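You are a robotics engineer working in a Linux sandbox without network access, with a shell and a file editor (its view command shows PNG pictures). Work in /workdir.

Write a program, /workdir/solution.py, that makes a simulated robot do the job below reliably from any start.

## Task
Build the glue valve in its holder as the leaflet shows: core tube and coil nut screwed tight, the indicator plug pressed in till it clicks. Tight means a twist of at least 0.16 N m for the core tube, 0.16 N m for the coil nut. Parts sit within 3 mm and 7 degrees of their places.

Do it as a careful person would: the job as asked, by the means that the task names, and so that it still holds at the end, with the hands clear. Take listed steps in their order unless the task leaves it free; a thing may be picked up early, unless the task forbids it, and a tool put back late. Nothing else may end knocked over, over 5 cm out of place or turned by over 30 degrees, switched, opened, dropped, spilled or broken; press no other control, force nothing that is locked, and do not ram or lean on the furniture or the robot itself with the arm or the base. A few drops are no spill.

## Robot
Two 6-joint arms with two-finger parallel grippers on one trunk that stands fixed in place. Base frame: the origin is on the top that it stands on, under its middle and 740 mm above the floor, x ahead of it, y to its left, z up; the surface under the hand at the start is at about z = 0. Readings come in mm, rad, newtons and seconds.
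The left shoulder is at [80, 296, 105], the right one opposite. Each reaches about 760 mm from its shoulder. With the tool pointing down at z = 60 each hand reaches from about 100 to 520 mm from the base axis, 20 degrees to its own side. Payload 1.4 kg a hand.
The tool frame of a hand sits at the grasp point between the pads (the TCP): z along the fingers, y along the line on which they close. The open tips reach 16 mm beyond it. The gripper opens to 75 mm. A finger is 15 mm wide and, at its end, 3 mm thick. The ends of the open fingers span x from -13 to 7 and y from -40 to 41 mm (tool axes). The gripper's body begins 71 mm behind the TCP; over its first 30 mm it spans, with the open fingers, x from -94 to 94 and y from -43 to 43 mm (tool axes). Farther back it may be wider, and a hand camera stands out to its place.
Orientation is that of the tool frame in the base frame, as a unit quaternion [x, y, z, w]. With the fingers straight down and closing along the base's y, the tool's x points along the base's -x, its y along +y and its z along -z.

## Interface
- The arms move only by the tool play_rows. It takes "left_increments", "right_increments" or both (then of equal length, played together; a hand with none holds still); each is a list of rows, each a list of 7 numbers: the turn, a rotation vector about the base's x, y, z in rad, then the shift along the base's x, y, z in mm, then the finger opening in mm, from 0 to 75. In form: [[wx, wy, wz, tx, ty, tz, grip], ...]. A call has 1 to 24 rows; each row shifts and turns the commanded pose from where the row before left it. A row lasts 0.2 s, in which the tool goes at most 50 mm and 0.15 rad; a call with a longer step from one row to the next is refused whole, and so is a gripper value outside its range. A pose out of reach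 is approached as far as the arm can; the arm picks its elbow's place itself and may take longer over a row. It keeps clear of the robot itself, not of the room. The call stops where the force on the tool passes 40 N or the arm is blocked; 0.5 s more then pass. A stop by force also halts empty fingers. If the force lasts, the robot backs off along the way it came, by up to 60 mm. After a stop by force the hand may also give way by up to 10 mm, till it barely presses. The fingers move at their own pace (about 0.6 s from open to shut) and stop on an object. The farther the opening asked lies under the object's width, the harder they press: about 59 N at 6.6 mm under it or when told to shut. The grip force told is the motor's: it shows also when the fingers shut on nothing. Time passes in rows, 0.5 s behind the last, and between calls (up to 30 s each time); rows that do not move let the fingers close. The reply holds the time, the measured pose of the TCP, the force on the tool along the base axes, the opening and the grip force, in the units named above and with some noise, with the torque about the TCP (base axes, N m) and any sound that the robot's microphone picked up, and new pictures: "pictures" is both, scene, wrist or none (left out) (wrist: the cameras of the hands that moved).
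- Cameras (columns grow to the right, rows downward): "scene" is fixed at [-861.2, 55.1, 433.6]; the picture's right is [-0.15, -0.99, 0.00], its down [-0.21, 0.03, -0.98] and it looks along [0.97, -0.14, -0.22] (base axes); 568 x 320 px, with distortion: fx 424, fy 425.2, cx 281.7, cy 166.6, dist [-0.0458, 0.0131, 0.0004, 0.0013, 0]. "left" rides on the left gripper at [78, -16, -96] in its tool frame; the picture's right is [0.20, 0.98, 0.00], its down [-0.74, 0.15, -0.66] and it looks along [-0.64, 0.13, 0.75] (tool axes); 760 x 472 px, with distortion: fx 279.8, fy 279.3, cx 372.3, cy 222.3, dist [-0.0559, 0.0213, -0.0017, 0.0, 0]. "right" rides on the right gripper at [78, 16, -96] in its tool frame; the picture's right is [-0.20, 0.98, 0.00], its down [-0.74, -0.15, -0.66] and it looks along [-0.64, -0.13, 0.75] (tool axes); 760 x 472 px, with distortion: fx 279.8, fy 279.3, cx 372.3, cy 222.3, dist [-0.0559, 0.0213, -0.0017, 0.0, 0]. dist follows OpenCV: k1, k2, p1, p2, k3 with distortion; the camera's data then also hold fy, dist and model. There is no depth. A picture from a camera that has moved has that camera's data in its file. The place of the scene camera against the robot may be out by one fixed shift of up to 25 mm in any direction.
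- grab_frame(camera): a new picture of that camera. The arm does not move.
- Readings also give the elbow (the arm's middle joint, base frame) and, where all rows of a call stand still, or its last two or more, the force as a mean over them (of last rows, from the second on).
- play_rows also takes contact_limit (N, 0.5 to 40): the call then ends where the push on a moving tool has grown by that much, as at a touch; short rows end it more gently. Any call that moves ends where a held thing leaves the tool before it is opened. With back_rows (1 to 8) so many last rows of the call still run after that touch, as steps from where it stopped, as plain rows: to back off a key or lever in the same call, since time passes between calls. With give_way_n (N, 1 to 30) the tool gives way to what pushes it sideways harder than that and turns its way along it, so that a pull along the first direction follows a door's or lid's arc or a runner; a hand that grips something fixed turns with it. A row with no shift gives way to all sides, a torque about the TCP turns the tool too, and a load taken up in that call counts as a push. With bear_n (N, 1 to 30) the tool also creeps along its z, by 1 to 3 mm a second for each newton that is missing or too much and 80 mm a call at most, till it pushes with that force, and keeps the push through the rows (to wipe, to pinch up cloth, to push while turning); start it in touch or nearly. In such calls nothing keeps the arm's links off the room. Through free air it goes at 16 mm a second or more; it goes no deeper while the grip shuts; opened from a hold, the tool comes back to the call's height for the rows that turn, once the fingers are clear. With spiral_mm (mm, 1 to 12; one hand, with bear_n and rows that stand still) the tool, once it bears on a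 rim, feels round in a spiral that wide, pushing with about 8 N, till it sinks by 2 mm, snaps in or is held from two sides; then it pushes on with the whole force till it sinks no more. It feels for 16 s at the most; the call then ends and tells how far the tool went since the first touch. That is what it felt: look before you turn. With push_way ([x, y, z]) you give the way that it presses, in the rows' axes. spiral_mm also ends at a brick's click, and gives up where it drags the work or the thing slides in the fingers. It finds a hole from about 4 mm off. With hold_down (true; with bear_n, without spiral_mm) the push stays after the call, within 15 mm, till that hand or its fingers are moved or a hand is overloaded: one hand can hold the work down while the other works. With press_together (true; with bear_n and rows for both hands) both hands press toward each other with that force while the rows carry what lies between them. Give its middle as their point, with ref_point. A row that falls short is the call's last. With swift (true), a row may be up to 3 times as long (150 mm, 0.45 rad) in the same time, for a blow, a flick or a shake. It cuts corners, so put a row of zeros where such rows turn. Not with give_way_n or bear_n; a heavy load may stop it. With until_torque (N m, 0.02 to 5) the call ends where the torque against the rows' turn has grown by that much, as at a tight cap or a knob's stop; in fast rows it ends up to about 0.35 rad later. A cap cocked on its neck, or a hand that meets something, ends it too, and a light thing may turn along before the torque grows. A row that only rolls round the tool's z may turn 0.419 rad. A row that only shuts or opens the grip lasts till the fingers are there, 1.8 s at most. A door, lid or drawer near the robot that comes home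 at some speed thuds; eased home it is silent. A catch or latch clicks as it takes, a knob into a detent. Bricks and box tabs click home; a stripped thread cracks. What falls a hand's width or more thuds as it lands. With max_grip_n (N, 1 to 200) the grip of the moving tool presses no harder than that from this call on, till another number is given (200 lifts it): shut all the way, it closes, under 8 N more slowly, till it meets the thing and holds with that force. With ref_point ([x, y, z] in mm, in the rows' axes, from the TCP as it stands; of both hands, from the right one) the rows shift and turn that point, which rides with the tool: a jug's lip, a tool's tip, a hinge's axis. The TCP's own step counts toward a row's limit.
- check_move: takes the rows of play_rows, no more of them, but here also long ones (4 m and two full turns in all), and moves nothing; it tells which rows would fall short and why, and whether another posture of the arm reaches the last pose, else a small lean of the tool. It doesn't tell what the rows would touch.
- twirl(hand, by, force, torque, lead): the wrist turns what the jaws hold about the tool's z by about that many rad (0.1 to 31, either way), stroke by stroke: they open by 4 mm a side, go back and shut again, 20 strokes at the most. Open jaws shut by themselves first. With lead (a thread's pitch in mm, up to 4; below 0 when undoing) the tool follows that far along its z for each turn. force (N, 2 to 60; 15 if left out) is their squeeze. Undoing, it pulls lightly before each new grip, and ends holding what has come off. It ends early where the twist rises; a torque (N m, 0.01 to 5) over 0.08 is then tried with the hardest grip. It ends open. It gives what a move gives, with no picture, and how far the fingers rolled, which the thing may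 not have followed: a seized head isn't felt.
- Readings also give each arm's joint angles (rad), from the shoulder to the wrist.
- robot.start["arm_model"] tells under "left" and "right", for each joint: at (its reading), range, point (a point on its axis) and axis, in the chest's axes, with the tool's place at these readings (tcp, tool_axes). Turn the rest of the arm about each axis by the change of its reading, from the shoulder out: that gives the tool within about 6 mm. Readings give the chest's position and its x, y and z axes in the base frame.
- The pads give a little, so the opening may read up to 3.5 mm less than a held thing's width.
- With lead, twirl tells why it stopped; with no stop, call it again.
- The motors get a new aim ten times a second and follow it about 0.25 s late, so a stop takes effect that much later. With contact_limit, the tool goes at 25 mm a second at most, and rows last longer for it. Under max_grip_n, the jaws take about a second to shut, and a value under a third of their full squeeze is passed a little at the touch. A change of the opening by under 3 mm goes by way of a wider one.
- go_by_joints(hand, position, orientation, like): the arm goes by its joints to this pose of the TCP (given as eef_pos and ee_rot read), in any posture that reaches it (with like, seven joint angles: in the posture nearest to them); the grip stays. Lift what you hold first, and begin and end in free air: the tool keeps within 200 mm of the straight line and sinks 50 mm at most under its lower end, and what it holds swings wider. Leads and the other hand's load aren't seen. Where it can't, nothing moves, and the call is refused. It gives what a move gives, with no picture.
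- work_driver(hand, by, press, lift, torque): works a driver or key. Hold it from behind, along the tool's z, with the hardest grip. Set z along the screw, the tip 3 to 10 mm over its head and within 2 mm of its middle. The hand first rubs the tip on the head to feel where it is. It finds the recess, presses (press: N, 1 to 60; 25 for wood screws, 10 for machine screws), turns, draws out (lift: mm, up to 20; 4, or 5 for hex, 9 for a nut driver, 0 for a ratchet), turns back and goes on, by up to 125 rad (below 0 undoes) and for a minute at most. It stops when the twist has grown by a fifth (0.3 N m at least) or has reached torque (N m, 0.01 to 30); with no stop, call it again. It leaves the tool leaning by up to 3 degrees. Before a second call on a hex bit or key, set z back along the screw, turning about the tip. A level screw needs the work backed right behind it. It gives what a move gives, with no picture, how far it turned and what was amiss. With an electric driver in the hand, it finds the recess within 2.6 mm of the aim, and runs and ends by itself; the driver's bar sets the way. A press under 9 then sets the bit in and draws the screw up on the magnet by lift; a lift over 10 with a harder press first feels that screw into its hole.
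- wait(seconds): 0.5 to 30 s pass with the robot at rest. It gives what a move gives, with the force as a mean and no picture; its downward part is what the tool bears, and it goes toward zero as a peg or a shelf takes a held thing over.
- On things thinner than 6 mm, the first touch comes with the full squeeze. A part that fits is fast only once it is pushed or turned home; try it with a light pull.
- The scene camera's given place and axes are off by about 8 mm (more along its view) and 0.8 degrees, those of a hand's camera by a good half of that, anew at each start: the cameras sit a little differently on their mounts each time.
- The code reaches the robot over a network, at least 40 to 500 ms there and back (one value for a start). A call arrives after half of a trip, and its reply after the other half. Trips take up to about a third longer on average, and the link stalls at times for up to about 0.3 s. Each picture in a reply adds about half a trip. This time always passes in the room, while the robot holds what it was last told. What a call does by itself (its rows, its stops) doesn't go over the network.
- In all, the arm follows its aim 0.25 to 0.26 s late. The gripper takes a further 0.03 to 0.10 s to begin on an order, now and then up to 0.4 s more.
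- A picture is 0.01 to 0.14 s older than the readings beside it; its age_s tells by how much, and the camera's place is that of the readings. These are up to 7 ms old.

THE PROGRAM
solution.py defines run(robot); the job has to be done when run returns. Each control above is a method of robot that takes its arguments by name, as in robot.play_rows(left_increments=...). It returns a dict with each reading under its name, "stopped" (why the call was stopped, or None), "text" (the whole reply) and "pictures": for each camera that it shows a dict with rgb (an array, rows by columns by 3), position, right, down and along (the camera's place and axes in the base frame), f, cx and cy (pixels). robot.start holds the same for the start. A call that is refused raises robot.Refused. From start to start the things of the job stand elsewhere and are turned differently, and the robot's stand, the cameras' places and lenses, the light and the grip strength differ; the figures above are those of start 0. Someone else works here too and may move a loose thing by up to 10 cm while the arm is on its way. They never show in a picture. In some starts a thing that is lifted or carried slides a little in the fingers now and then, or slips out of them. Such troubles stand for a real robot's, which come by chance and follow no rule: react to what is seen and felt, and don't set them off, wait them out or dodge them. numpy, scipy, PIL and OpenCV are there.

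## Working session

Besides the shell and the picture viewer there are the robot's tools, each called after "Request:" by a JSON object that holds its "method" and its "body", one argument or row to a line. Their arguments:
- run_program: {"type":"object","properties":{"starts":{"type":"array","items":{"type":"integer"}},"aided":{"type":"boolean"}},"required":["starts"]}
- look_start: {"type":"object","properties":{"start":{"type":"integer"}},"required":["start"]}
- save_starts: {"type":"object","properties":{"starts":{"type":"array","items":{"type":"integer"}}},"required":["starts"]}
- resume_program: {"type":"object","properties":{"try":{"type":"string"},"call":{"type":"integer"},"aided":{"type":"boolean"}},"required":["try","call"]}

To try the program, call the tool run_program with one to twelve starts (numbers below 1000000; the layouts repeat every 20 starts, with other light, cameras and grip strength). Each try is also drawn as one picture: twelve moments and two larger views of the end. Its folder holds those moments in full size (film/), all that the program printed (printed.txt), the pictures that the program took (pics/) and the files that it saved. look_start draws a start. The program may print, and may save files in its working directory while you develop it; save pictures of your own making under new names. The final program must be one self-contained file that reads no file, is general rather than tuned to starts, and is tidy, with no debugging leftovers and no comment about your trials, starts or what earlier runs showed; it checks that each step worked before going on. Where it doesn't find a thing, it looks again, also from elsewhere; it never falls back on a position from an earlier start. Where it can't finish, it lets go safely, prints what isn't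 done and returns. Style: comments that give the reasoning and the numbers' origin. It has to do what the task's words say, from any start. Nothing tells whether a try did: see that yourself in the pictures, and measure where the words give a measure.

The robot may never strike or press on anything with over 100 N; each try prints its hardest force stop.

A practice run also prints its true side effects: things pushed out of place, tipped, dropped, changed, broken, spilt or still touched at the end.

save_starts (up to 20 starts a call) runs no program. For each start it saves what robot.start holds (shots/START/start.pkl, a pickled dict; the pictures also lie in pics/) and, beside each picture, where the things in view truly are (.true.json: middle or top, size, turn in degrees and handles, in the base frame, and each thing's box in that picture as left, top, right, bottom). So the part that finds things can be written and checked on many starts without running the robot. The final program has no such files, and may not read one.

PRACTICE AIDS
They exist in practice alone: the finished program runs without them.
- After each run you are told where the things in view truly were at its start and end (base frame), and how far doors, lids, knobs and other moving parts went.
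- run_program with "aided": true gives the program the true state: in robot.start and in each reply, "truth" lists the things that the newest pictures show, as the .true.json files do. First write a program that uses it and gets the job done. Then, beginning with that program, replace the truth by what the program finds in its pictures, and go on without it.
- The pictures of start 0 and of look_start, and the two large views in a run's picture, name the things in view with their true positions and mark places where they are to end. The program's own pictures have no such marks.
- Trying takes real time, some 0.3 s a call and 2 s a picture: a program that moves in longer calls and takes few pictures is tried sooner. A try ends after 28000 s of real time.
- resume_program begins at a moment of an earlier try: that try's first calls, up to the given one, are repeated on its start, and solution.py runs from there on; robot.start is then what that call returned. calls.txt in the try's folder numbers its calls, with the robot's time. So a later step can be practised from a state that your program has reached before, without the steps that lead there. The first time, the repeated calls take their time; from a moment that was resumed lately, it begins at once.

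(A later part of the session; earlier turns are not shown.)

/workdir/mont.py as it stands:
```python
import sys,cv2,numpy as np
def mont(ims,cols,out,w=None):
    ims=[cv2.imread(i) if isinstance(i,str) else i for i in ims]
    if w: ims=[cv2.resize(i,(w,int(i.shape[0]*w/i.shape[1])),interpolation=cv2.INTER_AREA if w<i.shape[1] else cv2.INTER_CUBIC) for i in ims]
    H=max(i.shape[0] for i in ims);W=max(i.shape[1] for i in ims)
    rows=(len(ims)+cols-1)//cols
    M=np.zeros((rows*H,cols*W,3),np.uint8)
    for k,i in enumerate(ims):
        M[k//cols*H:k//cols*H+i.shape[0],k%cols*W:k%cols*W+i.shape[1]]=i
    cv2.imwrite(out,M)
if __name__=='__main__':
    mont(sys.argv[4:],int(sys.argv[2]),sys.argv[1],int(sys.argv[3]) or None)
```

Request:
{"method": "run_program", "body": {
  "starts": [1,2,3,5],
  "aided": true
}}

```text
start 1: the program ran to its end; ended at 3017 s after 1663 calls; force stops 0; side effects: none; picture: runs/029_start1/film.png
truly, at the start (base frame, mm): valve body middle [300.0, -29.0, 18.0], turned -7.0 degrees; brass nozzle middle [322.0, -193.0, 17.0], turned -150.0 degrees; armature needle middle [388.0, 204.0, 6.0], turned -157.0 degrees; return spring middle [444.0, -7.0, 33.0], turned -88.0 degrees; round coil middle [396.0, -423.0, 18.0], turned -64.0 degrees; core tube middle [267.0, 41.0, 33.0], turned 31.0 degrees; coil nut middle [270.0, -185.0, 8.0], turned -136.0 degrees; indicator plug middle [446.0, -51.0, 39.0], turned -88.0 degrees; leaflet middle [613.0, -111.0, 133.0], turned -93.0 degrees; shim carton middle [680.0, 250.0, 26.0], turned -90.0 degrees; valve parts block middle [443.0, 15.0, 15.0], turned -88.0 degrees
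truly, at the end (base frame, mm): valve body middle [375.0, -177.0, 44.0], turned -91.0 degrees; round coil middle [375.0, -157.0, 84.0], turned -88.0 degrees; core tube middle [375.0, -170.0, 85.0], turned 7.0 degrees; coil nut middle [375.0, -170.0, 118.0], turned -126.0 degrees; indicator plug middle [446.0, -51.0, 39.0], turned -88.0 degrees; valve parts block middle [443.0, 15.0, 15.0], turned -88.0 degrees; leaflet middle [613.0, -111.0, 133.0], turned -93.0 degrees
@61 ! play_rows stopped in row 9 (right hand): the held thing left the tool; the commanded pose is now the measured one []
@62 body: the right arm stopped: stopped in row 9 (right hand): the held thing left the tool; the commanded pose is now the measured one
@64 body: the right arm stopped: the body slipped out
@235 body: the body does not go in
@537 body: the body does not go in
@542 ! play_rows None ['right hand out of reach, approached as far as the arm can: row 1 (row 1: the arm would meet the other arm; short by 7.0 mm and 0.017 rad)']
@543 body: the right arm stopped: it fell short of its aim
@575 ! play_rows stopped in row 9 (right hand): the held thing left the tool; the commanded pose is now the measured one []
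@576 body: the right arm stopped: the body slipped out
@712 body: the body does not go in
@958 body: the body does not go in
@1107 ok body 26.0 0
@1128 nozzle: the nozzle does not sit in the fingers as planned
@1179 ok nozzle 14.0 0
@1232 ok needle 38.0 2
@1309 ok spring 78.0 2
@1480 ok tube 52.0 0
@1520 ok coil 66.0 0
@1561 nut: a straight move leaves the reach of the right arm
@1571 nut: a straight move leaves the reach of the right arm
@1581 nut: a straight move leaves the reach of the right arm
@1591 nut: a straight move leaves the reach of the right arm
@1601 nut: a straight move leaves the reach of the right arm
@1611 nut: a straight move leaves the reach of the right arm
@1621 nut: a straight move leaves the reach of the right arm
@1631 nut: a straight move leaves the reach of the right arm
@1641 nut: a straight move leaves the reach of the right arm
@1651 nut: a straight move leaves the reach of the right arm
@1661 nut: a straight move leaves the reach of the right arm
@1661 Not done: nut, plug (the nut is not in place)
@1663 real 2644 cpu 231 sim 3016.4

start 2: the program ran to its end; ended at 2597 s after 1713 calls; force stops 0; side effects: none; picture: runs/029_start2/film.png
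truly, at the start (base frame, mm): valve body middle [281.0, 232.0, 18.0], turned -117.0 degrees; brass nozzle middle [377.0, 440.0, 17.0], turned 16.0 degrees; armature needle middle [316.0, 29.0, 6.0], turned 85.0 degrees; return spring middle [460.0, 344.0, 33.0], turned -99.0 degrees; round coil middle [408.0, -49.0, 18.0], turned 166.0 degrees; core tube middle [198.0, 145.0, 33.0], turned -53.0 degrees; coil nut middle [327.0, -13.0, 8.0], turned 8.0 degrees; indicator plug middle [453.0, 301.0, 39.0], turned -99.0 degrees; valve parts block middle [463.0, 366.0, 15.0], turned -99.0 degrees; clogged element middle [365.0, -510.0, 32.0], turned -90.0 degrees; leaflet middle [634.0, 130.0, 133.0], turned -90.0 degrees; grease tub middle [680.0, -200.0, 37.0], turned -90.0 degrees; shim carton middle [680.0, 550.0, 26.0], turned -90.0 degrees; filter cover middle [345.0, -710.0, 89.0], turned -90.0 degrees
truly, at the end (base frame, mm): valve body middle [375.0, 123.0, 44.0], turned -91.0 degrees; round coil middle [373.0, 143.0, 84.0], turned -83.0 degrees; core tube middle [375.0, 130.0, 85.0], turned -110.0 degrees; coil nut middle [375.0, 130.0, 118.0], turned 32.0 degrees; indicator plug middle [453.0, 301.0, 39.0], turned -99.0 degrees; clogged element middle [365.0, -510.0, 32.0], turned -90.0 degrees; valve parts block middle [463.0, 366.0, 15.0], turned -99.0 degrees; filter cover middle [345.0, -710.0, 89.0], turned -90.0 degrees; leaflet middle [634.0, 130.0, 133.0], turned -90.0 degrees
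@259 body: the body does not go in
@491 body: the body does not go in
@691 body: the body does not go in
@1019 ok body 26.0 0
@1192 ok nozzle 14.0 0
@1192 plan needle 12.9 right lean 90.0 at [298.  33.   6.] [263. -74.   6.]
@1230 needle: the needle is not seen where it was
@1284 ok needle 38.0 2
@1289 spring: the spring is not seen where it was
@1334 ok spring 78.0 2
@1518 ok tube 52.0 0
@1571 ok coil 66.0 0
@1611 nut: a straight move leaves the reach of the left arm
@1621 nut: a straight move leaves the reach of the left arm
@1631 nut: a straight move leaves the reach of the left arm
@1641 nut: a straight move leaves the reach of the left arm
@1651 nut: a straight move leaves the reach of the left arm
@1661 nut: a straight move leaves the reach of the left arm
@1671 nut: a straight move leaves the reach of the left arm
@1681 nut: a straight move leaves the reach of the left arm
@1691 nut: a straight move leaves the reach of the left arm
@1701 nut: a straight move leaves the reach of the left arm
@1711 nut: a straight move leaves the reach of the left arm
@1711 Not done: nut, plug (the nut is not in place)
@1713 real 2358 cpu 202 sim 2597.3

start 3: the program ran to its end; ended at 102 s after 49 calls; force stops 0; side effects: none; picture: runs/029_start3/film.png
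truly, at the start (base frame, mm): brass nozzle middle [429.0, 301.0, 17.0], turned 76.0 degrees; armature needle middle [196.0, 200.0, 6.0], turned -93.0 degrees; return spring middle [349.0, 156.0, 33.0], turned -68.0 degrees; round coil middle [246.0, -193.0, 18.0], turned -158.0 degrees; core tube middle [420.0, -169.0, 33.0], turned -98.0 degrees; coil nut middle [309.0, -132.0, 8.0], turned -156.0 degrees; indicator plug middle [366.0, 115.0, 39.0], turned -68.0 degrees; valve parts block middle [341.0, 176.0, 15.0], turned -68.0 degrees; grease tub middle [630.0, -350.0, 37.0], turned -90.0 degrees; shim carton middle [630.0, 400.0, 26.0], turned -90.0 degrees; leaflet middle [569.0, -34.0, 133.0], turned -90.0 degrees; clogged element middle [315.0, -660.0, 32.0], turned -90.0 degrees
truly, at the end (base frame, mm): brass nozzle middle [429.0, 301.0, 17.0], turned 76.0 degrees; round coil middle [246.0, -193.0, 18.0], turned -158.0 degrees; core tube middle [420.0, -169.0, 33.0], turned -98.0 degrees; coil nut middle [309.0, -132.0, 8.0], turned -156.0 degrees; indicator plug middle [366.0, 115.0, 39.0], turned -68.0 degrees; valve parts block middle [341.0, 176.0, 15.0], turned -68.0 degrees; clogged element middle [315.0, -660.0, 32.0], turned -90.0 degrees; grease tub middle [630.0, -350.0, 37.0], turned -90.0 degrees; shim carton middle [630.0, 400.0, 26.0], turned -90.0 degrees; leaflet middle [569.0, -34.0, 133.0], turned -90.0 degrees
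@46 ! play_rows None ["left hand out of reach, approached as far as the arm can: row 15 (row 15: the arm would meet the robot's body; short by 8.0 mm and 0.07 rad)"]
@47 Not done: body, nozzle, needle, spring, tube, coil, nut, plug (the left arm stopped: it fell short of its aim)
@49 real 132 cpu 34 sim 102.4

start 5: the program ran to its end; ended at 1172 s after 723 calls; force stops 0; side effects: none; picture: runs/029_start5/film.png
truly, at the start (base frame, mm): valve body middle [306.0, 153.0, 18.0], turned -99.0 degrees; brass nozzle middle [449.0, 254.0, 17.0], turned -118.0 degrees; armature needle middle [331.0, -115.0, 6.0], turned 166.0 degrees; return spring middle [305.0, 270.0, 33.0], turned -100.0 degrees; round coil middle [319.0, -215.0, 18.0], turned 176.0 degrees; core tube middle [228.0, 29.0, 33.0], turned 43.0 degrees; indicator plug middle [298.0, 227.0, 39.0], turned -100.0 degrees; valve parts block middle [309.0, 292.0, 15.0], turned -100.0 degrees; grease tub middle [630.0, -300.0, 37.0], turned -90.0 degrees; shim carton middle [630.0, 450.0, 26.0], turned -90.0 degrees; leaflet middle [559.0, -17.0, 133.0], turned -90.0 degrees; clogged element middle [315.0, -610.0, 32.0], turned -90.0 degrees
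truly, at the end (base frame, mm): valve body middle [325.0, 23.0, 44.0], turned -90.0 degrees; round coil middle [325.0, 43.0, 84.0], turned -90.0 degrees; core tube middle [325.0, 30.0, 85.0], turned 14.0 degrees; coil nut middle [325.0, 30.0, 118.0], turned 128.0 degrees; indicator plug middle [298.0, 227.0, 39.0], turned -100.0 degrees; valve parts block middle [309.0, 292.0, 15.0], turned -100.0 degrees; clogged element middle [315.0, -610.0, 32.0], turned -90.0 degrees; shim carton middle [630.0, 450.0, 26.0], turned -90.0 degrees; leaflet middle [559.0, -17.0, 133.0], turned -90.0 degrees
@112 ok body 26.0 0
@176 ok nozzle 14.0 0
@176 plan needle 13.8 right lean 90.0 at [ 324. -141.    6.] [ 298. -137.    6.]
@246 ok needle 38.0 1
@286 ok spring 78.0 1
@472 ok tube 52.0 0
@525 ok coil 66.0 0
@622 nut: a straight move leaves the reach of the left arm
@631 nut: a straight move leaves the reach of the left arm
@641 nut: a straight move leaves the reach of the left arm
@651 nut: a straight move leaves the reach of the left arm
@661 nut: a straight move leaves the reach of the left arm
@671 nut: a straight move leaves the reach of the left arm
@681 nut: a straight move leaves the reach of the left arm
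@691 nut: a straight move leaves the reach of the left arm
@701 nut: a straight move leaves the reach of the left arm
@711 nut: a straight move leaves the reach of the left arm
@721 nut: a straight move leaves the reach of the left arm
@721 Not done: nut, plug (the nut is not in place)
@723 real 1119 cpu 102 sim 1171.7
```

```bash
cd /workdir; ls; wc -l src/*.py; cat b.sh mk.py m.sh; cat v/ps.txt 2>/dev/null | head -30
```

```text
b.sh
dev
ld.py
lib.py
m.sh
mk.py
mont.py
obs.py
pics
rp.py
runs
shapes.py
shots
solution.py
src
start0
t1.py
t10.py
t11.py
t2.py
t3.py
t4.py
t5.py
t6.py
t7.py
t8.py
t9.py
tab.py
u1.py
u10.py
u11.py
u12.py
u13.py
u14.py
u15.py
u16.py
u2.py
u3.py
u4.py
u5.py
u6.py
u7.py
u8.py
u9.py
v
w1.py
w2.py
w3.py
w4.py
w5.py
w6.py
w7.py
w8.py
w9.py
x1.py
x2.py
x3.py
x4.py
x5.py
x6.py
   98 src/a_head.py
  116 src/b_solids.py
   83 src/c_models.py
  139 src/d_view.py
   76 src/e_links.py
  141 src/f_belief.py
  215 src/g_world.py
  161 src/h_find.py
   64 src/i_room.py
  189 src/j_motion.py
  186 src/k_plan.py
  154 src/l_handle.py
  172 src/m_build.py
  117 src/n_task.py
 1911 total
cd /workdir; python3 mk.py dev/log.py dev/common.py dev/${1:-e2}.py
import glob,sys
def source(skip=()):
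    return ''.join(open(f).read() for f in sorted(glob.glob('/workdir/src/[a-z]_*.py')) if f.split('/')[-1][0] not in skip)
if __name__=='__main__':
    s=source()
    for f in sys.argv[1:]: s+='\n\n'+open(f).read()
    compile(s,'solution.py','exec'); open('/workdir/solution.py','w').write(s); print(s.count('\n'),'lines')
# m.sh RUNDIR n1 n2 ... (or a-b) -> v/a.png
cd /workdir; python3 - "$@" <<'P'
import sys,glob,os
from mont import mont
d=glob.glob('runs/'+sys.argv[1]+'*')[0]; have=sorted(int(f[:-4]) for f in os.listdir(d+'/o')); N=[]
for a in sys.argv[2:]:
    lo,hi=(a.split('-')*2)[:2]; N+=[n for n in have if int(lo)<=n<=int(hi)]
N=N or have; mont([f'{d}/o/{n:04d}.jpg' for n in N[:15]],min(5,len(N)),'v/a.png',360); print(N)
P
USER       PID %CPU %MEM    VSZ   RSS TTY      STAT START   TIME COMMAND
root         1  0.2  0.4  70376 17072 ?        S<Ll Dec23   0:54 /process_api --firecracker-init --addr 0.0.0.0:2024 --max-ws-buffer-size 32768 --block-local-connections 
               total        used        free      shared  buff/cache   available
Mem:            3984        1284        2388          13         534        2700
Swap:              0           0           0
```

```bash
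cd /workdir; cat src/j_motion.py src/k_plan.py
```

```text
# ---------------------------------------------------------------- moving

# Friction keeps each joint behind its aim: degrees going up and going down, and degrees more for
# each N m that it carries. Measured at the ends of slow moves.
LAG = np.array([[.3, .4, .85, .75, .8, .7], [.3, .45, 1.15, .55, .8, .9]]) * DEG
LAG_BY_LOAD = np.array([[0, .065, 0, 0, 0, 0], [0, .12, 0, .7, 0, 0]]) * DEG
LEVER = np.array([380, 380, 300, 240, 170, 90.])     # about how many mm of the hand a rad of each joint moves


class Rig:
    """The robot's controls, for arms that stick and trail."""

    def __init__(self, robot):
        self.robot, self.reply, self.world = robot, robot.start, World(robot.start)
        self.snapped, self.recent = False, []
        for arm in self.world.arms.values():
            arm.aim, arm.grip = arm.q, 75.
            arm.kick = np.zeros((2, 6))             # what a pulse needs beyond the lag to start a joint

    def call(self, control, **arguments):
        self.reply = getattr(self.robot, control)(**arguments)
        for arm in self.world.arms.values():
            arm.read(self.reply)
        self.snapped |= any(sound in self.reply['text'].partition('heard')[2][:40] for sound in ('snap', 'click'))

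    def play(self, arm, aims, **options):
        """Give the motors these aims, one a row."""
        if arm.links.slack(np.array(aims)).min() < -4:
            raise Trouble('a move leaves the reach of the %s arm' % arm.name)
        path = [arm.aim]
        for aim in np.clip(aims, *(arm.links.range + [.006, -.006]).T):
            change = change_to(*arm.links.tool(np.array([aim, path[-1]])))
            n = int(max(norm(change[:3]) / 45, norm(change[3:]) / .14)) + 1     # the limits of a row
            path += list(np.linspace(path[-1], aim, n + 1)[1:])
        poses = arm.links.tool(np.array(path))
        rows = [[*map(float, np.roll(change_to(b, a), 3)), float(arm.grip)] for a, b in zip(poses, poses[1:])]
        for first in range(0, len(rows), 24):
            self.call('play_rows', **{arm.name + '_increments': rows[first:first + 24]}, **options)
            stopped = self.reply['stopped'] or 'short by' in self.reply['text'] and 'it fell short of its aim'
            if (held := self.held_by(arm)) and arm.opening < 5:
                self.world.lose(held)
                stopped = 'the %s slipped out' % held
            if stopped:
                self.realign(arm)
                raise Trouble('the %s arm stopped: %s' % (arm.name, stopped))
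        arm.aim = path[-1]

    def realign(self, arm):
        """Give the present pose as the aim.

        Rows count from the last aim, and their sum drifts from it by 0.01 degrees a call; after
        a stop it is not known at all.
        """
        arm.aim = arm.q
        with contextlib.suppress(self.robot.Refused):
            self.call('go_by_joints', hand=arm.name, position=list(self.reply[arm.name + '_eef_pos']),
                      orientation=list(self.reply[arm.name + '_ee_rot']), like=list(self.reply[arm.name + '_joint angles']))

    @staticmethod
    def lag(arm, q, way):
        return np.where(way > 0, *LAG + LAG_BY_LOAD * abs(arm.links.weight(q)))

    def follow(self, arm, path):
        """Lead the joints through these postures, each aim ahead by the joint's lag."""
        path = np.vstack([arm.q, path])
        aims, way, mark = [], np.zeros(6), path[0]
        for q in path[1:]:
            clear = abs(q - mark) > .1 * DEG
            way, mark = np.where(clear, np.sign(q - mark), way), np.where(clear, q, mark)
            aims.append(q + way * self.lag(arm, q, way))
        aims = [aim if abs(arm.links.angles(arm.links.tool(aim)) - aim).max() < .01 else q for aim, q in zip(aims, path[1:])]
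        self.play(arm, aims + aims[-1:])

    def pulse(self, arm, wanted):
        """Move joints by fractions of a degree.

        A joint that is pulled steadily breaks loose with a jump of 0.3 degrees. A short pull
        that is taken back moves it by about 0.7 of what lies beyond a threshold; the
        thresholds are learnt from what each pulse did.
        """
        before, way = arm.q, np.sign(wanted)
        side = (way < 0).astype(int), np.arange(6)
        beyond = np.minimum(abs(wanted) / .7, abs(wanted) + .15 * DEG)
        size = 1.05 * self.lag(arm, before, way) + arm.kick[side] + beyond
        self.play(arm, [before + way * size] * 2 + [before + wanted])
        done = (arm.q - before) * way
        short = abs(wanted) - done + np.where(done < .04 * DEG, .06 * DEG, 0)
        arm.kick[side] = np.clip(arm.kick[side] + abs(way) * np.clip(.8 * short, -.25 * DEG, .25 * DEG), -.5 * DEG, .7 * DEG)

    def settle(self, arm, goal, point=None, mm=.3, degrees=.6, height=.8, tries=12):
        """Bring the tool to a pose. `point` (tool frame) is what has to be right to `mm` sideways."""
        point = pose(np.zeros(3) if point is None else point)
        scale = 1 / np.r_[mm, mm, height, np.full(3, degrees * DEG)]
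        subsets = np.array(list(itertools.product((0, 1), repeat=6)))
        for k in range(tries + 1):
            T = arm.T
            miss = change_to(goal @ point, T @ point) * scale
            if max(norm(miss[:2]), abs(miss[2]), norm(miss[3:])) < 1:
                return True
            if k == tries:
                return False
            # Each joint that moves adds an error of its own, so move as few as will do.
            J = scale[:, None] * (carry(T[:3, :3] @ point[:3, 3]) @ arm.links.jacobian(arm.q))
            A = J * subsets[:, None, :]
            steps = np.linalg.solve(A.transpose(0, 2, 1) @ A + np.eye(6), (miss @ A)[..., None])[..., 0]
            scatter = norm(J.T) * (.04 * DEG + .15 * abs(steps)) * subsets
            self.pulse(arm, steps[(norm(miss - steps @ J.T) ** 2 + norm(scatter) ** 2).argmin()])

    def line(self, arm, goal, step=8.):
        """Go straight to a pose, `step` mm a row."""
        T = arm.T
        change = change_to(goal, T)
        n = int(max(norm(change[:3]) / step, norm(change[3:]) * 200 / step)) + 1
        path = arm.angles(np.array([nudge(T, change * k / n) for k in range(1, n + 1)]))
        if arm.links.slack(path).min() < 0:
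            raise Trouble('a straight move leaves the reach of the %s arm' % arm.name)
        self.follow(arm, path)

    def held_by(self, arm):
        return next((name for name, carrier in self.world.carrier.items() if carrier is arm), None)

    def room(self, arm, q):
        """For postures: the distance from all known things, and the height above the bench."""
        held = self.held_by(arm)
        balls = hand_balls(arm.opening)
        if held:
            balls = np.vstack([balls, moved_balls(self.world.belief.value[held], part_points(held))])
        balls = np.concatenate([moved_balls(arm.tool(q), balls), link_balls(arm, q)[:, 2:]], 1)
        gap = np.minimum(gap_to(self.world.placed(but=[held]), balls), self.gap_to_other_arm(arm, balls))
        return np.c_[gap, height_of(balls)]

    def gap_to_other_arm(self, arm, balls):
        """Less 70 mm: at up to that distance the robot's own guard stops the arms."""
        other, = set(self.world.arms.values()) - {arm}
        theirs = np.vstack([moved_balls(other.T, hand_balls(other.opening)[::3]), moved_balls(other.T, PALM), link_balls(other, other.q)])
        mine = balls[:, (balls[0, :, 3] > 10) | (np.arange(balls.shape[1]) % 5 == 0), None]
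        return (norm(mine[..., :3] - theirs[:, :3]) - mine[..., 3] - theirs[:, 3]).min((1, 2)) - 70

    def route(self, arm, goal):
        """Postures from here to `goal` that keep 20 mm from things and 75 mm above the bench.

        The height clears any loose part, wherever someone may have put it. Both margins
        shrink toward the ends. Detours lift the hand by leaning the shoulder back.
        """
        ends = np.array([arm.q, goal])
        at_ends, chance = self.room(arm, ends), np.random.default_rng(0)
        lifts = [(a, b) for a in (0, 8, 16, 28) for b in (0, 8, 16, 28)]
        detours = [ends - np.outer(lift, [0, DEG, 0, 0, 0, 0]) for lift in sorted(lifts, key=sum)]
        detours += [ends + chance.normal([0, -.4, 0, 0, 0, 0], [.2, .5, .3, .4, .2, .5], (2, 6)) * k / 150 for k in range(20, 220)]
        for via in detours:
            corners = [ends[0], *via, ends[1]]
            path = np.vstack([np.linspace(a, b, int(norm((b - a) * LEVER) / 12) + 2)[1:] for a, b in zip(corners, corners[1:])])
            if arm.links.slack(via).min() < min(2, arm.links.slack(ends).min()):
                continue
            from_ends = norm(arm.tool(path)[:, None, :3, 3] - arm.tool(ends)[:, :3, 3])
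            needed = np.minimum([20, 75], (at_ends - 1 + from_ends[..., None] * [.1, .4]).min(1))
            if (self.room(arm, path) > needed).all():
                return corners
        raise Trouble('no free way for the %s arm' % arm.name)

    def travel(self, arm, goal):
        """Go to a posture through free air, slowly near both ends."""
        corners = np.array(self.route(arm, goal))
        arm.kick *= .6
        marks = np.r_[0, np.cumsum(norm(np.diff(corners, axis=0) * LEVER) + 1e-6)]
        steps, s = list(marks[1:]), 0
        while (s := s + min(42, 8 + .6 * min(s, marks[-1] - s))) < marks[-1] - 3:
            if abs(marks - s).min() > 4:
                steps.append(s)
        steps = np.unique(np.round(steps, 3))
        self.follow(arm, np.array([np.interp(steps, marks, joint) for joint in corners.T]).T)
        self.realign(arm)

    def fingers(self, arm, opening, force=200):
        arm.grip = opening
        self.play(arm, [arm.aim], max_grip_n=force)

    def picture(self, arm):
        self.play(arm, [arm.aim], pictures='wrist')
        return self.reply['pictures'][arm.name]

    def look(self, arm):
        """Take a picture and correct the poses of all that it shows."""
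        shot = Shot(self.picture(arm), arm)
        self.world.track(shot)
        self.recent = [shot]
        return shot


# ---------------------------------------------------------------- where parts go, and how to hold them

class Step:
    """How a part goes in: its nose (a height on it) enters at the mouth (a point) of its mate.

    Depths count down from there. clear: it passes over what is built so far. gates: it has to be
    lined up. lead: the hand has to bring it this far. seat: it ends. grips: (height of the pads on
    it, its width there, directions, how poor a hold that is). yaws: its allowed turns against the
    mate, if it is not round.
    """

    def __init__(self, mate, mouth, nose, clear, lead, seat, grips, yaws=None, squeeze=30, gates=(0,)):
        self.mate, self.mouth, self.nose, self.clear, self.lead, self.seat = mate, mouth, nose, clear, lead, seat
        self.grips, self.yaws, self.squeeze, self.gates = grips, yaws, squeeze, gates


ANY = range(0, 360, 10)
STEPS = {
    'body': Step('holder', (0, 0, 35.8), 0, -7, 10, 10, [(20, 36, (0, 180), 0), (33.5, 19.7, ANY, 3)], yaws=(0,)),
    'nozzle': Step('body', (0, 0, 35.3), 20.8, -28, 3.5, 26.5, [(32, 12.9, ANY, 0)]),
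    'needle': Step('body', (0, 0, 35.3), 14.8, -22, 6, 8.5, [(30, 12.6, ANY, 0)]),
    'spring': Step('needle', (0, 0, 48), 0, -8, 6, 8, [(15.3, 12, ANY, 0)], squeeze=15),
    'tube': Step('body', (0, 0, 35.7), 0, -42, 6.5, 9.7, [(28, 18, ANY, 0)], gates=(-24, 0)),
    'coil': Step('tube', (0, 0, 50), 0, -22, 36, 36, [(20, 35.8, ANY, 0), (33.5, 35.8, ANY, 2)], yaws=(180,)),
    'nut': Step('tube', (0, 0, 65), 0, -7, 6, 14, [(11, 26.2, ANY, 0)]),
    'plug': Step('coil', (32.8, 0, 26), 0, -17, 3, 7.6, [(22, 17.8, (0, 180), 0), (27, 21.6, (90, 270), 3)], yaws=(0, 180)),
}


def place_of(world, name, depth, yaw=0):
    """A part's pose on its way into the valve."""
    step = STEPS[name]
    mouth = apply(world.at(step.mate), step.mouth)
    facing = heading(world.at('coil' if name == 'plug' else 'holder')[:, 0])
    return pose(mouth - (depth + step.nose) * Z) @ turn(Z, facing + yaw)


def lifted(T, heights):
    """Poses (..., 4, 4) raised by each of some heights: (..., n, 4, 4)."""
    return pose(np.outer(heights, Z)) @ T[..., None, :, :]


@functools.lru_cache
def grasps_of(name):
    """All ways to hold a part with the pads parallel to its axis, as a table.

    `tool` is the tool's pose in the part's frame. Grasps of one `kind` differ only by a turn
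    about that axis. A thin part that lies is held by the very ends of the pads.
    """
    rows = []
    for height, width, directions, poor in STEPS[name].grips:
        for lean, back in itertools.product(np.arange(-150, 151, 7.5), (0, 2, 3.5) if width < 14 else (0, 2)):
            if not back or 40 < abs(lean) < 140:
                tools = pose(height * Z) @ turn(Z, directions) @ turn(Y, 180 - lean) @ pose(-PAD - back * Z)
                free = gap_to([(MODELS[name], np.eye(4))], moved_balls(tools, hand_balls(width + 2))) > .5
                kind = len(rows)
                rows += [(tool, width, d, kind, poor + back / 2) for tool, d in zip(tools[free], np.array(directions)[free])]
    return np.rec.array(rows, [('tool', float, (4, 4)), ('width', float), ('direction', float), ('kind', int), ('poor', float)])


Move = collections.namedtuple('Move', 'cost arm grasp spot')       # spot None: into the valve


class Planner:
    def __init__(self, world, name):
        self.world, self.name, self.step, self.grasps = world, name, STEPS[name], grasps_of(name)
        self.things = world.placed(but=[name])

    def cost(self, arm, poses, openings):
        """How poorly an arm can run through each row of tool poses; infinite if it can't."""
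        q = arm.angles(poses)
        slack = np.minimum(arm.links.slack(q), np.nan_to_num(q[..., 2]) / DEG - 30).min(1)
        ok = (slack > 3.5) & (abs(np.diff(q, axis=1)).max((1, 2)) < 1)
        cost = np.full(len(poses), np.inf)
        if ok.any():
            balls = moved_balls(poses[ok], hand_balls(np.broadcast_to(openings, ok.shape)[ok, None]))
            tips, rest = balls[:, :, FINGERTIP], np.concatenate([balls[:, :, ~FINGERTIP], link_balls(arm, q[ok])[:, :, 3:]], 2)
            gap, floor = gap_to(self.things, tips).min(1), height_of(tips).min(1)
            wide = np.minimum(gap_to(self.things, rest), height_of(rest)).min(1)
            reach = norm(poses[ok, 0, :2, 3] - arm.links.base[:2])
            posture = (q[ok, 0, 4] / DEG / 60) ** 2 + (q[ok, 0, 5] / DEG / 100) ** 2 + (np.maximum(reach - 400, 0) / 100) ** 2
            with np.errstate(divide='ignore'):
                tight = [4, 1.5, 1, 10] / np.maximum(np.c_[slack[ok] - 3, gap - 1, floor - .7, wide - 5], 0)
            cost[ok] = posture + tight.sum(1)
        return cost

    def on_bench(self, arm, T, among=True):
        """The cost of each grasp for taking the part from a pose, or for leaving it there."""
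        tools = T @ self.grasps.tool
        ok = among & (abs(tools[:, 2, 1]) < .08) & (tools[:, 2, 2] < -.5)       # pads upright, hand from above
        cost = np.full(len(tools), np.inf)
        if ok.any():
            cost[ok] = self.cost(arm, lifted(tools[ok], (0, 14, 30)), self.grasps.width[ok] + 12)
        return cost + self.grasps.poor + 6 * (1 + tools[:, 2, 2])

    def in_valve(self, arm, tools, widths):
        """The cost of leading the part in with these tool poses (in the frame of its place)."""
        low = place_of(self.world, self.name, self.step.lead) @ tools
        ok = low[:, 2, 2] < -.3
        cost = np.full(len(tools), np.inf)
        cost[ok] = self.cost(arm, lifted(low[ok], np.linspace(0, self.step.lead - self.step.clear, 3)),
                             np.broadcast_to(widths, ok.shape)[ok] + 6)
        # A camera that looks from above tells best how far the part is off to the side.
        sight = low[:, :3, :3] @ unit(PAD - arm.belief.value[arm.name, 'camera'][:3, 3])
        return cost + 4 * (1 - sight[:, 2] ** 2) + 2 * (1 + low[:, 2, 2])

    def to_valve(self, arm):
        """The cost of each grasp at the valve, with the part turned as suits it best."""
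        costs = np.min([self.in_valve(arm, turn(Z, yaw) @ self.grasps.tool, self.grasps.width) for yaw in self.step.yaws or (0,)], 0)
        for kind in () if self.step.yaws else np.unique(self.grasps.kind):
            costs[self.grasps.kind == kind] = costs[self.grasps.kind == kind].min()
        return costs

    def best_yaw(self, arm):
        """How to turn the part in the valve, as it sits in the hand now."""
        yaws = np.array(self.step.yaws or range(0, 360, 5))
        costs = self.in_valve(arm, turn(Z, yaws) @ inv(self.world.belief.value[self.name]), arm.opening)
        return yaws[costs.argmin()] if np.isfinite(costs.min()) else None

    def strokes(self):
        """The arm, and tool poses in the part's frame, that turn it farthest clockwise in one go.

        With the hand upright the wrist's roll does that; far from the shoulder the hand has to lean.
        """
        height, width = self.step.grips[0][:2]
        place, options = place_of(self.world, self.name, self.step.seat), []
        for arm, lean in itertools.product(self.world.arms.values(), np.arange(-45, 46, 7.5)):
            tools = pose(height * Z) @ turn(Z, range(720, 0, -6)) @ turn(Y, 180 - lean) @ pose(-PAD)
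            fine = np.tile(self.cost(arm, lifted(place @ tools[:60], (0, 10)), width + 14) < 6, 2)
            smooth = abs(np.diff(arm.angles(place @ tools), axis=0)).max(1) < .25
            runs = np.split(np.arange(120), np.flatnonzero(~(fine[:-1] & fine[1:] & smooth)) + 1)
            run = max(runs, key=len)
            options.append((len(run) - abs(lean) / 4, arm, tools[run]))
        _, arm, tools = max(options, key=lambda option: option[0] - 99 * (len(option[2]) < 8))
        if len(tools) < 8:
            raise Trouble('neither hand has room to turn the %s' % self.name)
        return arm, tools

    def plan(self, avoid=()):
        """The next move: into the valve, or first to a spot on the bench from where that goes well."""
        self.world.respin(self.name, Z)
        T, arms = self.world.at(self.name), list(self.world.arms.values())
        here = np.array([self.on_bench(arm, T) for arm in arms])
        for move in avoid:                          # what has failed is tried again only if nothing else is left
            here[arms.index(move.arm), norm((self.grasps.tool - move.grasp.tool)[:, :3, :3]).max(1) < .4] += 3
        there = np.array([self.to_valve(arm) for arm in arms])

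        def best(costs, extra, spot):
            a, k = np.unravel_index(costs.argmin(), costs.shape)
            return Move(costs[a, k] + extra, arms[a], self.grasps[k], spot)

        moves = [best(here + there, 0, None)]
        if moves[0].cost > there.min() + 9 or np.isinf(there.min()):
            tilts = (-90,) if self.name in ('nozzle', 'needle') else (0,) if T[2, 2] > -.7 else (-90, 90)
            for spot in self.spots(turn(Y, tilts)):
                onward = min((self.on_bench(arm, spot, c < there.min() + 4) + c).min() for arm, c in zip(arms, there))
                if np.isinf(onward) and T[2, 2] > -.7 and len(moves) + np.isfinite(moves[0].cost) > 1:
                    continue
                leave = np.array([self.on_bench(arm, spot, c < here.min() + 4) for arm, c in zip(arms, here)])
                move = best(here + leave, 0, spot)
                moves += [move._replace(cost=3 + move.cost / 3 + min(onward, 60 - 20 * spot[2, 2]))] * int(np.isfinite(move.cost))
        move = min(moves, key=lambda move: move.cost)
        if np.isinf(move.cost):
            raise Trouble('neither hand can take the %s where it is' % self.name)
        return move

    def spots(self, turns):
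        """Poses for the part on free bench before the robot, in one of these stances."""
        chance = np.random.default_rng(1)
        spots = chance.uniform((190, -330), (430, 330), (1500, 2))
        bare = (self.world.wood_at(spots[:, None] + np.mgrid[-40:41:10, -40:41:10].reshape(2, -1).T) > -.3).all(1)
        free = gap_to(self.things, np.insert(spots, 2, [[10], [0]], 1)[:, None], 100) > 60
        return [resting(self.name, turn(Z, chance.uniform(0, 360)) @ chance.choice(turns), spot) for spot in spots[bare & free][:250]]

    def spot_for(self, arm):
        """Where to leave the part as the hand holds it now: at rest if that can be, else as it is turned."""
        self.world.respin(self.name, -arm.T[:3, 2])
        held, ways = self.world.belief.value[self.name], ways_to_rest(self.name)
        for R in [*ways[:2][::-1 if self.name == 'nozzle' else 1], *ways[2:], pose(R=self.world.at(self.name)[:3, :3])]:
            spots = np.array(self.spots([R]))
            costs = self.cost(arm, lifted(spots @ inv(held), (1, 14, 30)), arm.opening + 9)
            if np.isfinite(costs.min()):
                return spots[costs.argmin()]
        raise Trouble('no place to put the %s down' % self.name)
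```

```bash
cd /workdir; cat src/l_handle.py src/m_build.py
```

```text
# ---------------------------------------------------------------- taking and leaving parts

class Hands(Rig):
    def other(self, arm):
        return next(other for other in self.world.arms.values() if other is not arm)

    @staticmethod
    def stance(arm, inward, reach, height, pitch):
        """A posture with the tool in the arm's own plane; `inward` and `pitch` in degrees."""
        swivel = turn(Z, -inward * np.sign(arm.links.base[1]))
        return arm.angles(pose((*arm.links.base[:2], height)) @ swivel @ pose(reach * X) @ turn(Y, 180 - pitch))

    def park(self, arm):
        home = self.stance(arm, -10, 180, 160, 3)
        if norm(arm.q - home) > .1:
            self.travel(arm, home)

    def raised(self, arm, q, mm):
        """A posture with the tool higher by leaning the shoulder back, and no other joint moved."""
        return q - np.multiply.outer(mm, [0, 1, 0, 0, 0, 0]) / -arm.links.jacobian(q)[2, 1]

    def sink(self, arm, mm):
        """Lower (or raise) the tool with the shoulder alone: the other joints stick, so it does not stray."""
        self.follow(arm, self.raised(arm, arm.q, -np.linspace(0, mm, int(abs(mm)) + 2)[1:]))

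    def lift(self, arm, mm):
        """Go straight up, or on the shoulder's arc where the wrist is at its end."""
        if arm.links.slack(arm.angles(pose(mm * Z) @ arm.T)) > 1.5:
            self.line(arm, pose(mm * Z) @ arm.T, 4)
        else:
            self.sink(arm, -mm)

    def overhead(self, arm, T):
        """A posture over a tool pose, with the hand and its load clear of any loose part."""
        q = arm.angles(pose(30 * Z) @ T)
        return self.raised(arm, q, max(0, 76 - self.room(arm, q[None])[0, 1]))

    def viewpoint(self, arm, points, distances, across=None):
        """A free posture from which the camera shows these points, from the side of `across` if given."""
        target, eye = points.mean(0), self.world.belief.value[arm.name, 'camera'][:3, 3]
        sights = (turn(Z, range(0, 360, 15))[:, None] @ turn(Y, range(110, 180, 12))).reshape(-1, 1, 1, 4, 4)
        # The target stands 22 degrees off the tool's axis: in the picture, and clear of the fingers.
        poses = pose(target) @ sights @ pose(np.outer(distances, -Z))[:, None] @ turn(Z, range(0, 360, 20)) @ turn(Y, 22) @ pose(-eye)
        q = arm.angles(poses.reshape(-1, 4, 4))
        q = q[(arm.links.slack(q) > 5) & (q[:, 2] > 25 * DEG)]
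        eyes = arm.tool(q)[:, :3] @ np.r_[eye, 1]
        merit = -norm(eyes - target) / 150 - (q[:, 4] ** 2 + q[:, 5] ** 2) / 10
        if across is not None:
            merit += 2 * norm(np.cross(unit(target - eyes), unit(across))) + abs(np.cross(unit(target - eyes), unit(across))[:, 2])
        other = self.other(arm)
        hiding, found = self.world.placed() + [(hand_model(round(other.opening)), other.T)], []
        order = np.argsort(-merit)
        for some in np.array_split(order, len(order) // 100 + 1) if len(order) else ():
            for k in some[(self.room(arm, q[some]) > [35, 76]).all(1)][:30]:
                sight = points - eyes[k]
                found.append((merit[k] + 4 * np.mean(first_hit(hiding, eyes[k], unit(sight)) > norm(sight) - 1), k))
            if len(found) > 100:
                break
        return q[max(found)[1]] if found else None

    def lookout(self, points, across=None):
        """A picture of some points by the nearer hand that is free and can see them, or None."""
        for arm in sorted(self.world.arms.values(), key=lambda arm: norm(arm.links.base - points.mean(0))):
            self.park(self.other(arm))
            view = self.viewpoint(arm, points, (190, 240, 310), across)
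            if view is not None:
                self.fingers(arm, 75)
                self.travel(arm, view)
                return self.look(arm)

    def find(self, name, near, within, shots=()):
        """Look for a thing, from ever new places, till two pictures agree on it."""
        world, shots, checks = self.world, list(shots), 0
        spots = near + np.mgrid[-1:1:11j, -1:1:11j].T.reshape(-1, 2) * within
        spots = np.insert(spots[(norm(spots - near) <= within) & (spots[:, 0] > 100)], 2, 10, 1)
        spots = spots[gap_to(world.placed(but=MODELS.keys() - {'leaflet'}), np.insert(spots, 3, 0, 1)[:, None]) > 20]
        order = norm(spots[:, :2] - near) / within
        for _ in range(16):
            finder = Finder(world, name, shots, near, within)
            sighting = finder.best()
            if sighting and sighting.views > 1 and (sighting.usual or checks):
                return finder.accept(sighting)
            if sighting and (checks := checks + 1) % 3:
                points = apply(sighting.T, part_points(name)[:, :3])
                shot = self.lookout(points, points.mean(0) - sighting.shot.eye)
            else:
                # Next is the spot that pictures have shown least, the nearer ones first.
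                seen = sum((label_at(finder.paints[shot], shot.pixels(spots[None]))[0] != HIDDEN) * (250 / norm(spots - shot.eye)) ** 2 for shot in shots)
                k = (seen + order).argmin()
                order[k] += 2
                shot = self.lookout(spots[k] + 25 * np.array([X, -X, Y, -Y]))
            shots += [shot] * bool(shot)
        raise Trouble('the %s is not to be found' % name)

    def expect(self, arm, name, least=.35):
        """Look whether a part, and any other loose thing in view, is where it should be."""
        world, shot = self.world, self.look(arm)
        fit = shot.seen.get(name)
        missing = [other for other in LOOSE if other != name and other in world.carrier and world.is_gone(shot, other)]
        for other in missing:
            world.lose(other)
        if missing or fit is None or fit.quality < least or fit.surprise > 5:
            raise Trouble('the %s is not seen where it was' % (missing + [name])[0])

    def reach(self, arm, goal, look):
        """Bring the open fingers down to the pose goal(), with a look() at each stage."""
        self.travel(arm, self.overhead(arm, goal()))
        look(.35)
        self.line(arm, pose(30 * Z) @ goal())
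        self.settle(arm, pose(30 * Z) @ goal(), PAD, 2.5, 3, 6)
        self.line(arm, pose(14 * Z) @ goal(), 5)
        look(.3)
        self.settle(arm, pose(14 * Z) @ goal(), PAD, 1.2, 1.5, 4)
        self.line(arm, pose(2 * Z) @ goal(), 4)
        self.settle(arm, goal(), PAD, .7, 1.5, .7)
        look(.22)
        self.settle(arm, goal(), PAD, .7, 1.5, .7)

    def take(self, name, move):
        world, arm, grasp = self.world, move.arm, move.grasp
        self.park(self.other(arm))
        self.fingers(arm, grasp.width + 12)
        middle = carry(-world.at(name)[:3, :3] @ middle_of(name)[0])
        world.belief.loosen(name, middle @ spread((2, 2, 0), (0, 0, 6.1)) @ middle.T)     # it may have been nudged
        self.reach(arm, lambda: world.at(name) @ grasp.tool, lambda least: self.expect(arm, name, least))
        self.fingers(arm, 0, STEPS[name].squeeze)
        if not -4 < arm.opening - grasp.width < 2:
            raise Trouble('the fingers closed to %.0f mm on the %s' % (arm.opening, name))
        world.grasped(name, arm)
        self.look(arm)
        self.lift(arm, 30)
        self.expect(arm, name, .3)

    def let_go(self, arm, name):
        """Open the fingers a little and lift them clear."""
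        self.play(arm, [arm.q])
        self.world.attach(name, None)
        self.fingers(arm, arm.opening + 9)
        self.lift(arm, 24)

    def put_down(self, name, arm, spot):
        world = self.world
        goal = lambda height: pose(height * Z) @ spot @ inv(world.belief.value[name])
        self.travel(arm, self.overhead(arm, goal(0)))
        self.line(arm, goal(12))
        self.look(arm)
        self.settle(arm, goal(8), PAD, 3, 1, 4)
        self.line(arm, goal(-1), 3)
        self.look(arm)
        self.let_go(arm, name)
        world.belief.loosen(name, spread((2, 2, 1), 2))
        self.look(arm)


# ---------------------------------------------------------------- putting parts into the valve

# Where a part is tried in turn (mm): a miss is mostly the picture's, and under a millimetre.
TRIES = [(0, 0, 0), (0, 0, 0), *apply(pose(), [(.8, 0, 0), (-.8, 0, 0), (0, .8, 0), (0, -.8, 0)]),
         (1.1, 1.1, 0), (-1.1, -1.1, 0), (1.1, -1.1, 0), (-1.1, 1.1, 0)]


class Builder(Hands):
    def depth(self, name):
        return place_of(self.world, name, 0)[2, 3] - self.world.at(name)[2, 3]

    def yaw(self, name):
        return heading(self.world.at(name)[:, 0]) - heading(place_of(self.world, name, 0)[:, 0])

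    def goal(self, name, depth, yaw):
        """The tool's pose that has the held part at this depth."""
        return place_of(self.world, name, depth, yaw) @ inv(self.world.belief.value[name])

    def doubt(self, name):
        """How well it is known (mm) where a part's nose is, sideways from its mate."""
        (T, G), (mate, H) = self.world.frame(name), self.world.frame(STEPS[name].mate)
        nose = apply(T, STEPS[name].nose * Z)
        return np.sqrt(self.world.belief.cov((carry(nose - T[:3, 3]) @ G - carry(nose - mate[:3, 3]) @ H)[:2]).trace())

    def witnesses(self, arm, name):
        """The arms whose cameras see a held part and its mate; the free one goes to look from the side."""
        world, step, other = self.world, STEPS[name], self.other(arm)
        points = np.vstack([apply(world.at(thing), part_points(thing)[:, :3]) for thing in (name, step.mate)])
        points = points[norm(points - apply(world.at(step.mate), step.mouth)) < 45]
        view = self.viewpoint(other, points, (200, 240, 290, 340), points.mean(0) - arm.camera_frame()[0][:3, 3])
        if view is None:
            return [arm]
        self.travel(other, view)
        self.look(other)
        return [arm, other]

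    def hover(self, arm, name, place, eyes):
        """Hold the part so that 3 mm of the shoulder's swing alone bring the tool to place()."""
        nose = apply(self.world.belief.value[name], STEPS[name].nose * Z)
        over = lambda: arm.tool(self.raised(arm, arm.angles(place()), 3.))
        if arm.T[2, 3] - over()[2, 3] > 9:
            self.settle(arm, pose((arm.T[2, 3] - place()[2, 3]) * Z) @ place(), nose, 1, 1.5, 3)
            self.line(arm, pose(3 * Z) @ over(), 4)
        for _ in range(3):
            self.realign(arm)
            self.settle(arm, over(), nose, .35, 1, 1.2)
            for eye in eyes:
                self.look(eye)
            if self.settle(arm, over(), nose, .5, 1.3, 1.5, tries=0):
                break

    def insert(self, name, arm):
        """Carry the held part over the valve and lead it in."""
        step, yaw = STEPS[name], Planner(self.world, name).best_yaw(arm)
        if yaw is None:
            raise Trouble('the %s does not sit in the fingers as planned' % name)
        self.travel(arm, arm.angles(self.goal(name, step.clear - 3, yaw)))
        self.expect(arm, name, .3)
        eyes = [arm]
        for gate in step.gates:
            for k, aside in enumerate(TRIES):
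                if len(eyes) == 1 and (k == 1 or not k and self.doubt(name) > .6):
                    eyes = self.witnesses(arm, name)
                self.hover(arm, name, lambda: pose(aside) @ self.goal(name, gate, yaw), eyes)
                # Aimed 8 mm deep, a part that meets the rim presses with a few newtons.
                self.sink(arm, gate + 8 - self.depth(name))
                self.look(arm)
                if self.depth(name) > gate + 2.5:
                    break
                self.sink(arm, gate - 4 - self.depth(name))
            else:
                raise Trouble('the %s does not go in' % name)
        if self.depth(name) < step.lead - 1:
            self.line(arm, self.goal(name, step.lead + 1, yaw), 3)
            self.look(arm)

    def press(self, name, arm):
        """Push with growing force till the snap is heard; from 16 N on the valve would tip in its holder."""
        for force in (4, 5, 7, 9, 11):
            if not self.snapped:
                self.play(arm, [arm.aim] * 8, bear_n=force, push_way=[0, 0, -1])
        self.realign(arm)
        if not self.snapped:
            raise Trouble('the %s does not click' % name)

    def shows_in_valve(self, name, shot, yaw):
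        """Look for a part at all depths of its way in, and set it down at the one that fits best."""
        world, step, fits = self.world, STEPS[name], []
        mate, G = world.frame(step.mate)
        wobble = 2 if name in ('needle', 'spring') else 1

        def expect(depth):
            T = place_of(world, name, depth, yaw)
            world.set_down(name, T, spread((.4, .4, 1.2), (wobble, wobble, 3)), carry(T[:3, 3] - mate[:3, 3]) @ G)

        for depth in np.arange(step.seat, max(step.seat - 28, -3), -2.5):
            expect(depth)
            fit = world.fit(shot, name)
            fits.append((fit.quality * (fit.count >= 20) - fit.surprise / 30, depth, fit))
        merit, depth, fit = max(fits, key=lambda one: one[0])
        if name == 'nozzle' and merit < .45:        # down in the body, it shows only as brass in the collar's bore
            expect(step.seat)
            bore = apply(mate, np.mgrid[-4:5, -4:5, 0:1].T.reshape(1, -1, 3) + step.mouth)
            return np.mean(label_at(shot.paints, shot.pixels(bore)) == BRASS) > .2
        expect(depth)
        if merit > .3:
            world.absorb(shot, name, fit)
        return merit > .3

    def inspect(self, name, shot=None):
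        """Whether a part that left the hand is in the valve: by the picture at hand, else by new ones."""
        last, place = self.world.lost[name], place_of(self.world, name, STEPS[name].lead)
        points = apply(place, part_points(name)[:, :3])
        points = points[points[:, 2] > np.median(points[:, 2])]
        for k in range(bool(not shot), 3):
            if k:
                shot = self.lookout(points, points.mean(0) - shot.eye if shot and name != 'nozzle' else X + Y)
            if shot and self.shows_in_valve(name, shot, heading(last[:, 0]) - heading(place[:, 0])):
                return True
            self.world.set_down(name, last, spread(1, 1))
            self.world.lose(name)
        return False

    def twist(self, arm, name):
        """The torque against a clockwise turn about a part's axis, with the joints' friction in it."""
        lever = (arm.T[:3, 3] - self.world.at(name)[:3, 3]) / 1000
        return (self.reply[arm.name + '_moment'] + np.cross(lever, self.reply[arm.name + '_force']))[2]

    def screw(self, name, squeeze):
        """Turn a part down its thread, stroke by stroke, till it is tight."""
        world, width = self.world, STEPS[name].grips[0][1]
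        arm, tools = Planner(world, name).strokes()
        axis = inv(world.at('holder')) @ place_of(world, name, 0)
        poses = lambda up: world.at('holder') @ axis @ pose((up - self.depth(name)) * Z) @ tools

        def stroke():
            for k in range(1, len(tools) - 2, 3):
                self.follow(arm, arm.angles(poses(-1)[k:k + 3]))
                yield self.twist(arm, name)

        self.park(self.other(arm))
        self.fingers(arm, width + 16)
        self.reach(arm, lambda: poses(0)[0], lambda _: self.look(arm))
        free, twists, readings = [list(stroke())], [0], tools
        trace('idle', arm.name, angle_between(tools[0, :3, 2], -Z).round(), np.round(free[0], 2))
        tight = lambda: twists[-1] > .24 or min(twists[-2:]) > .15
        while not tight():
            if len(twists) > 170:
                raise Trouble('the %s does not get tight' % name)
            self.follow(arm, arm.angles(poses(1)[::-1]))
            self.realign(arm)
            self.look(arm)
            self.settle(arm, poses(0)[0], PAD, .8, 1.5, 1.5)
            self.fingers(arm, 0, squeeze)
            if abs(arm.opening - width) > 4:
                raise Trouble('the fingers do not find the %s to turn it' % name)
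            readings = []
            for reading, usual in zip(stroke(), np.median(free, axis=0)):
                readings.append(reading)
                twists.append(reading - usual)
                if tight():
                    break
            trace('stroke', np.round(twists[-len(readings):], 2), arm.opening)
            free.append(readings)
            self.play(arm, [arm.q])
            self.fingers(arm, width + 16)
            world.belief.value[name] = pose(-len(readings) / 20 * Z) @ world.at(name)      # about 1 mm a turn
            world.belief.loosen(name, spread((.1, .1, .5), .3))
        self.lift(arm, 30)
        self.look(arm)
```

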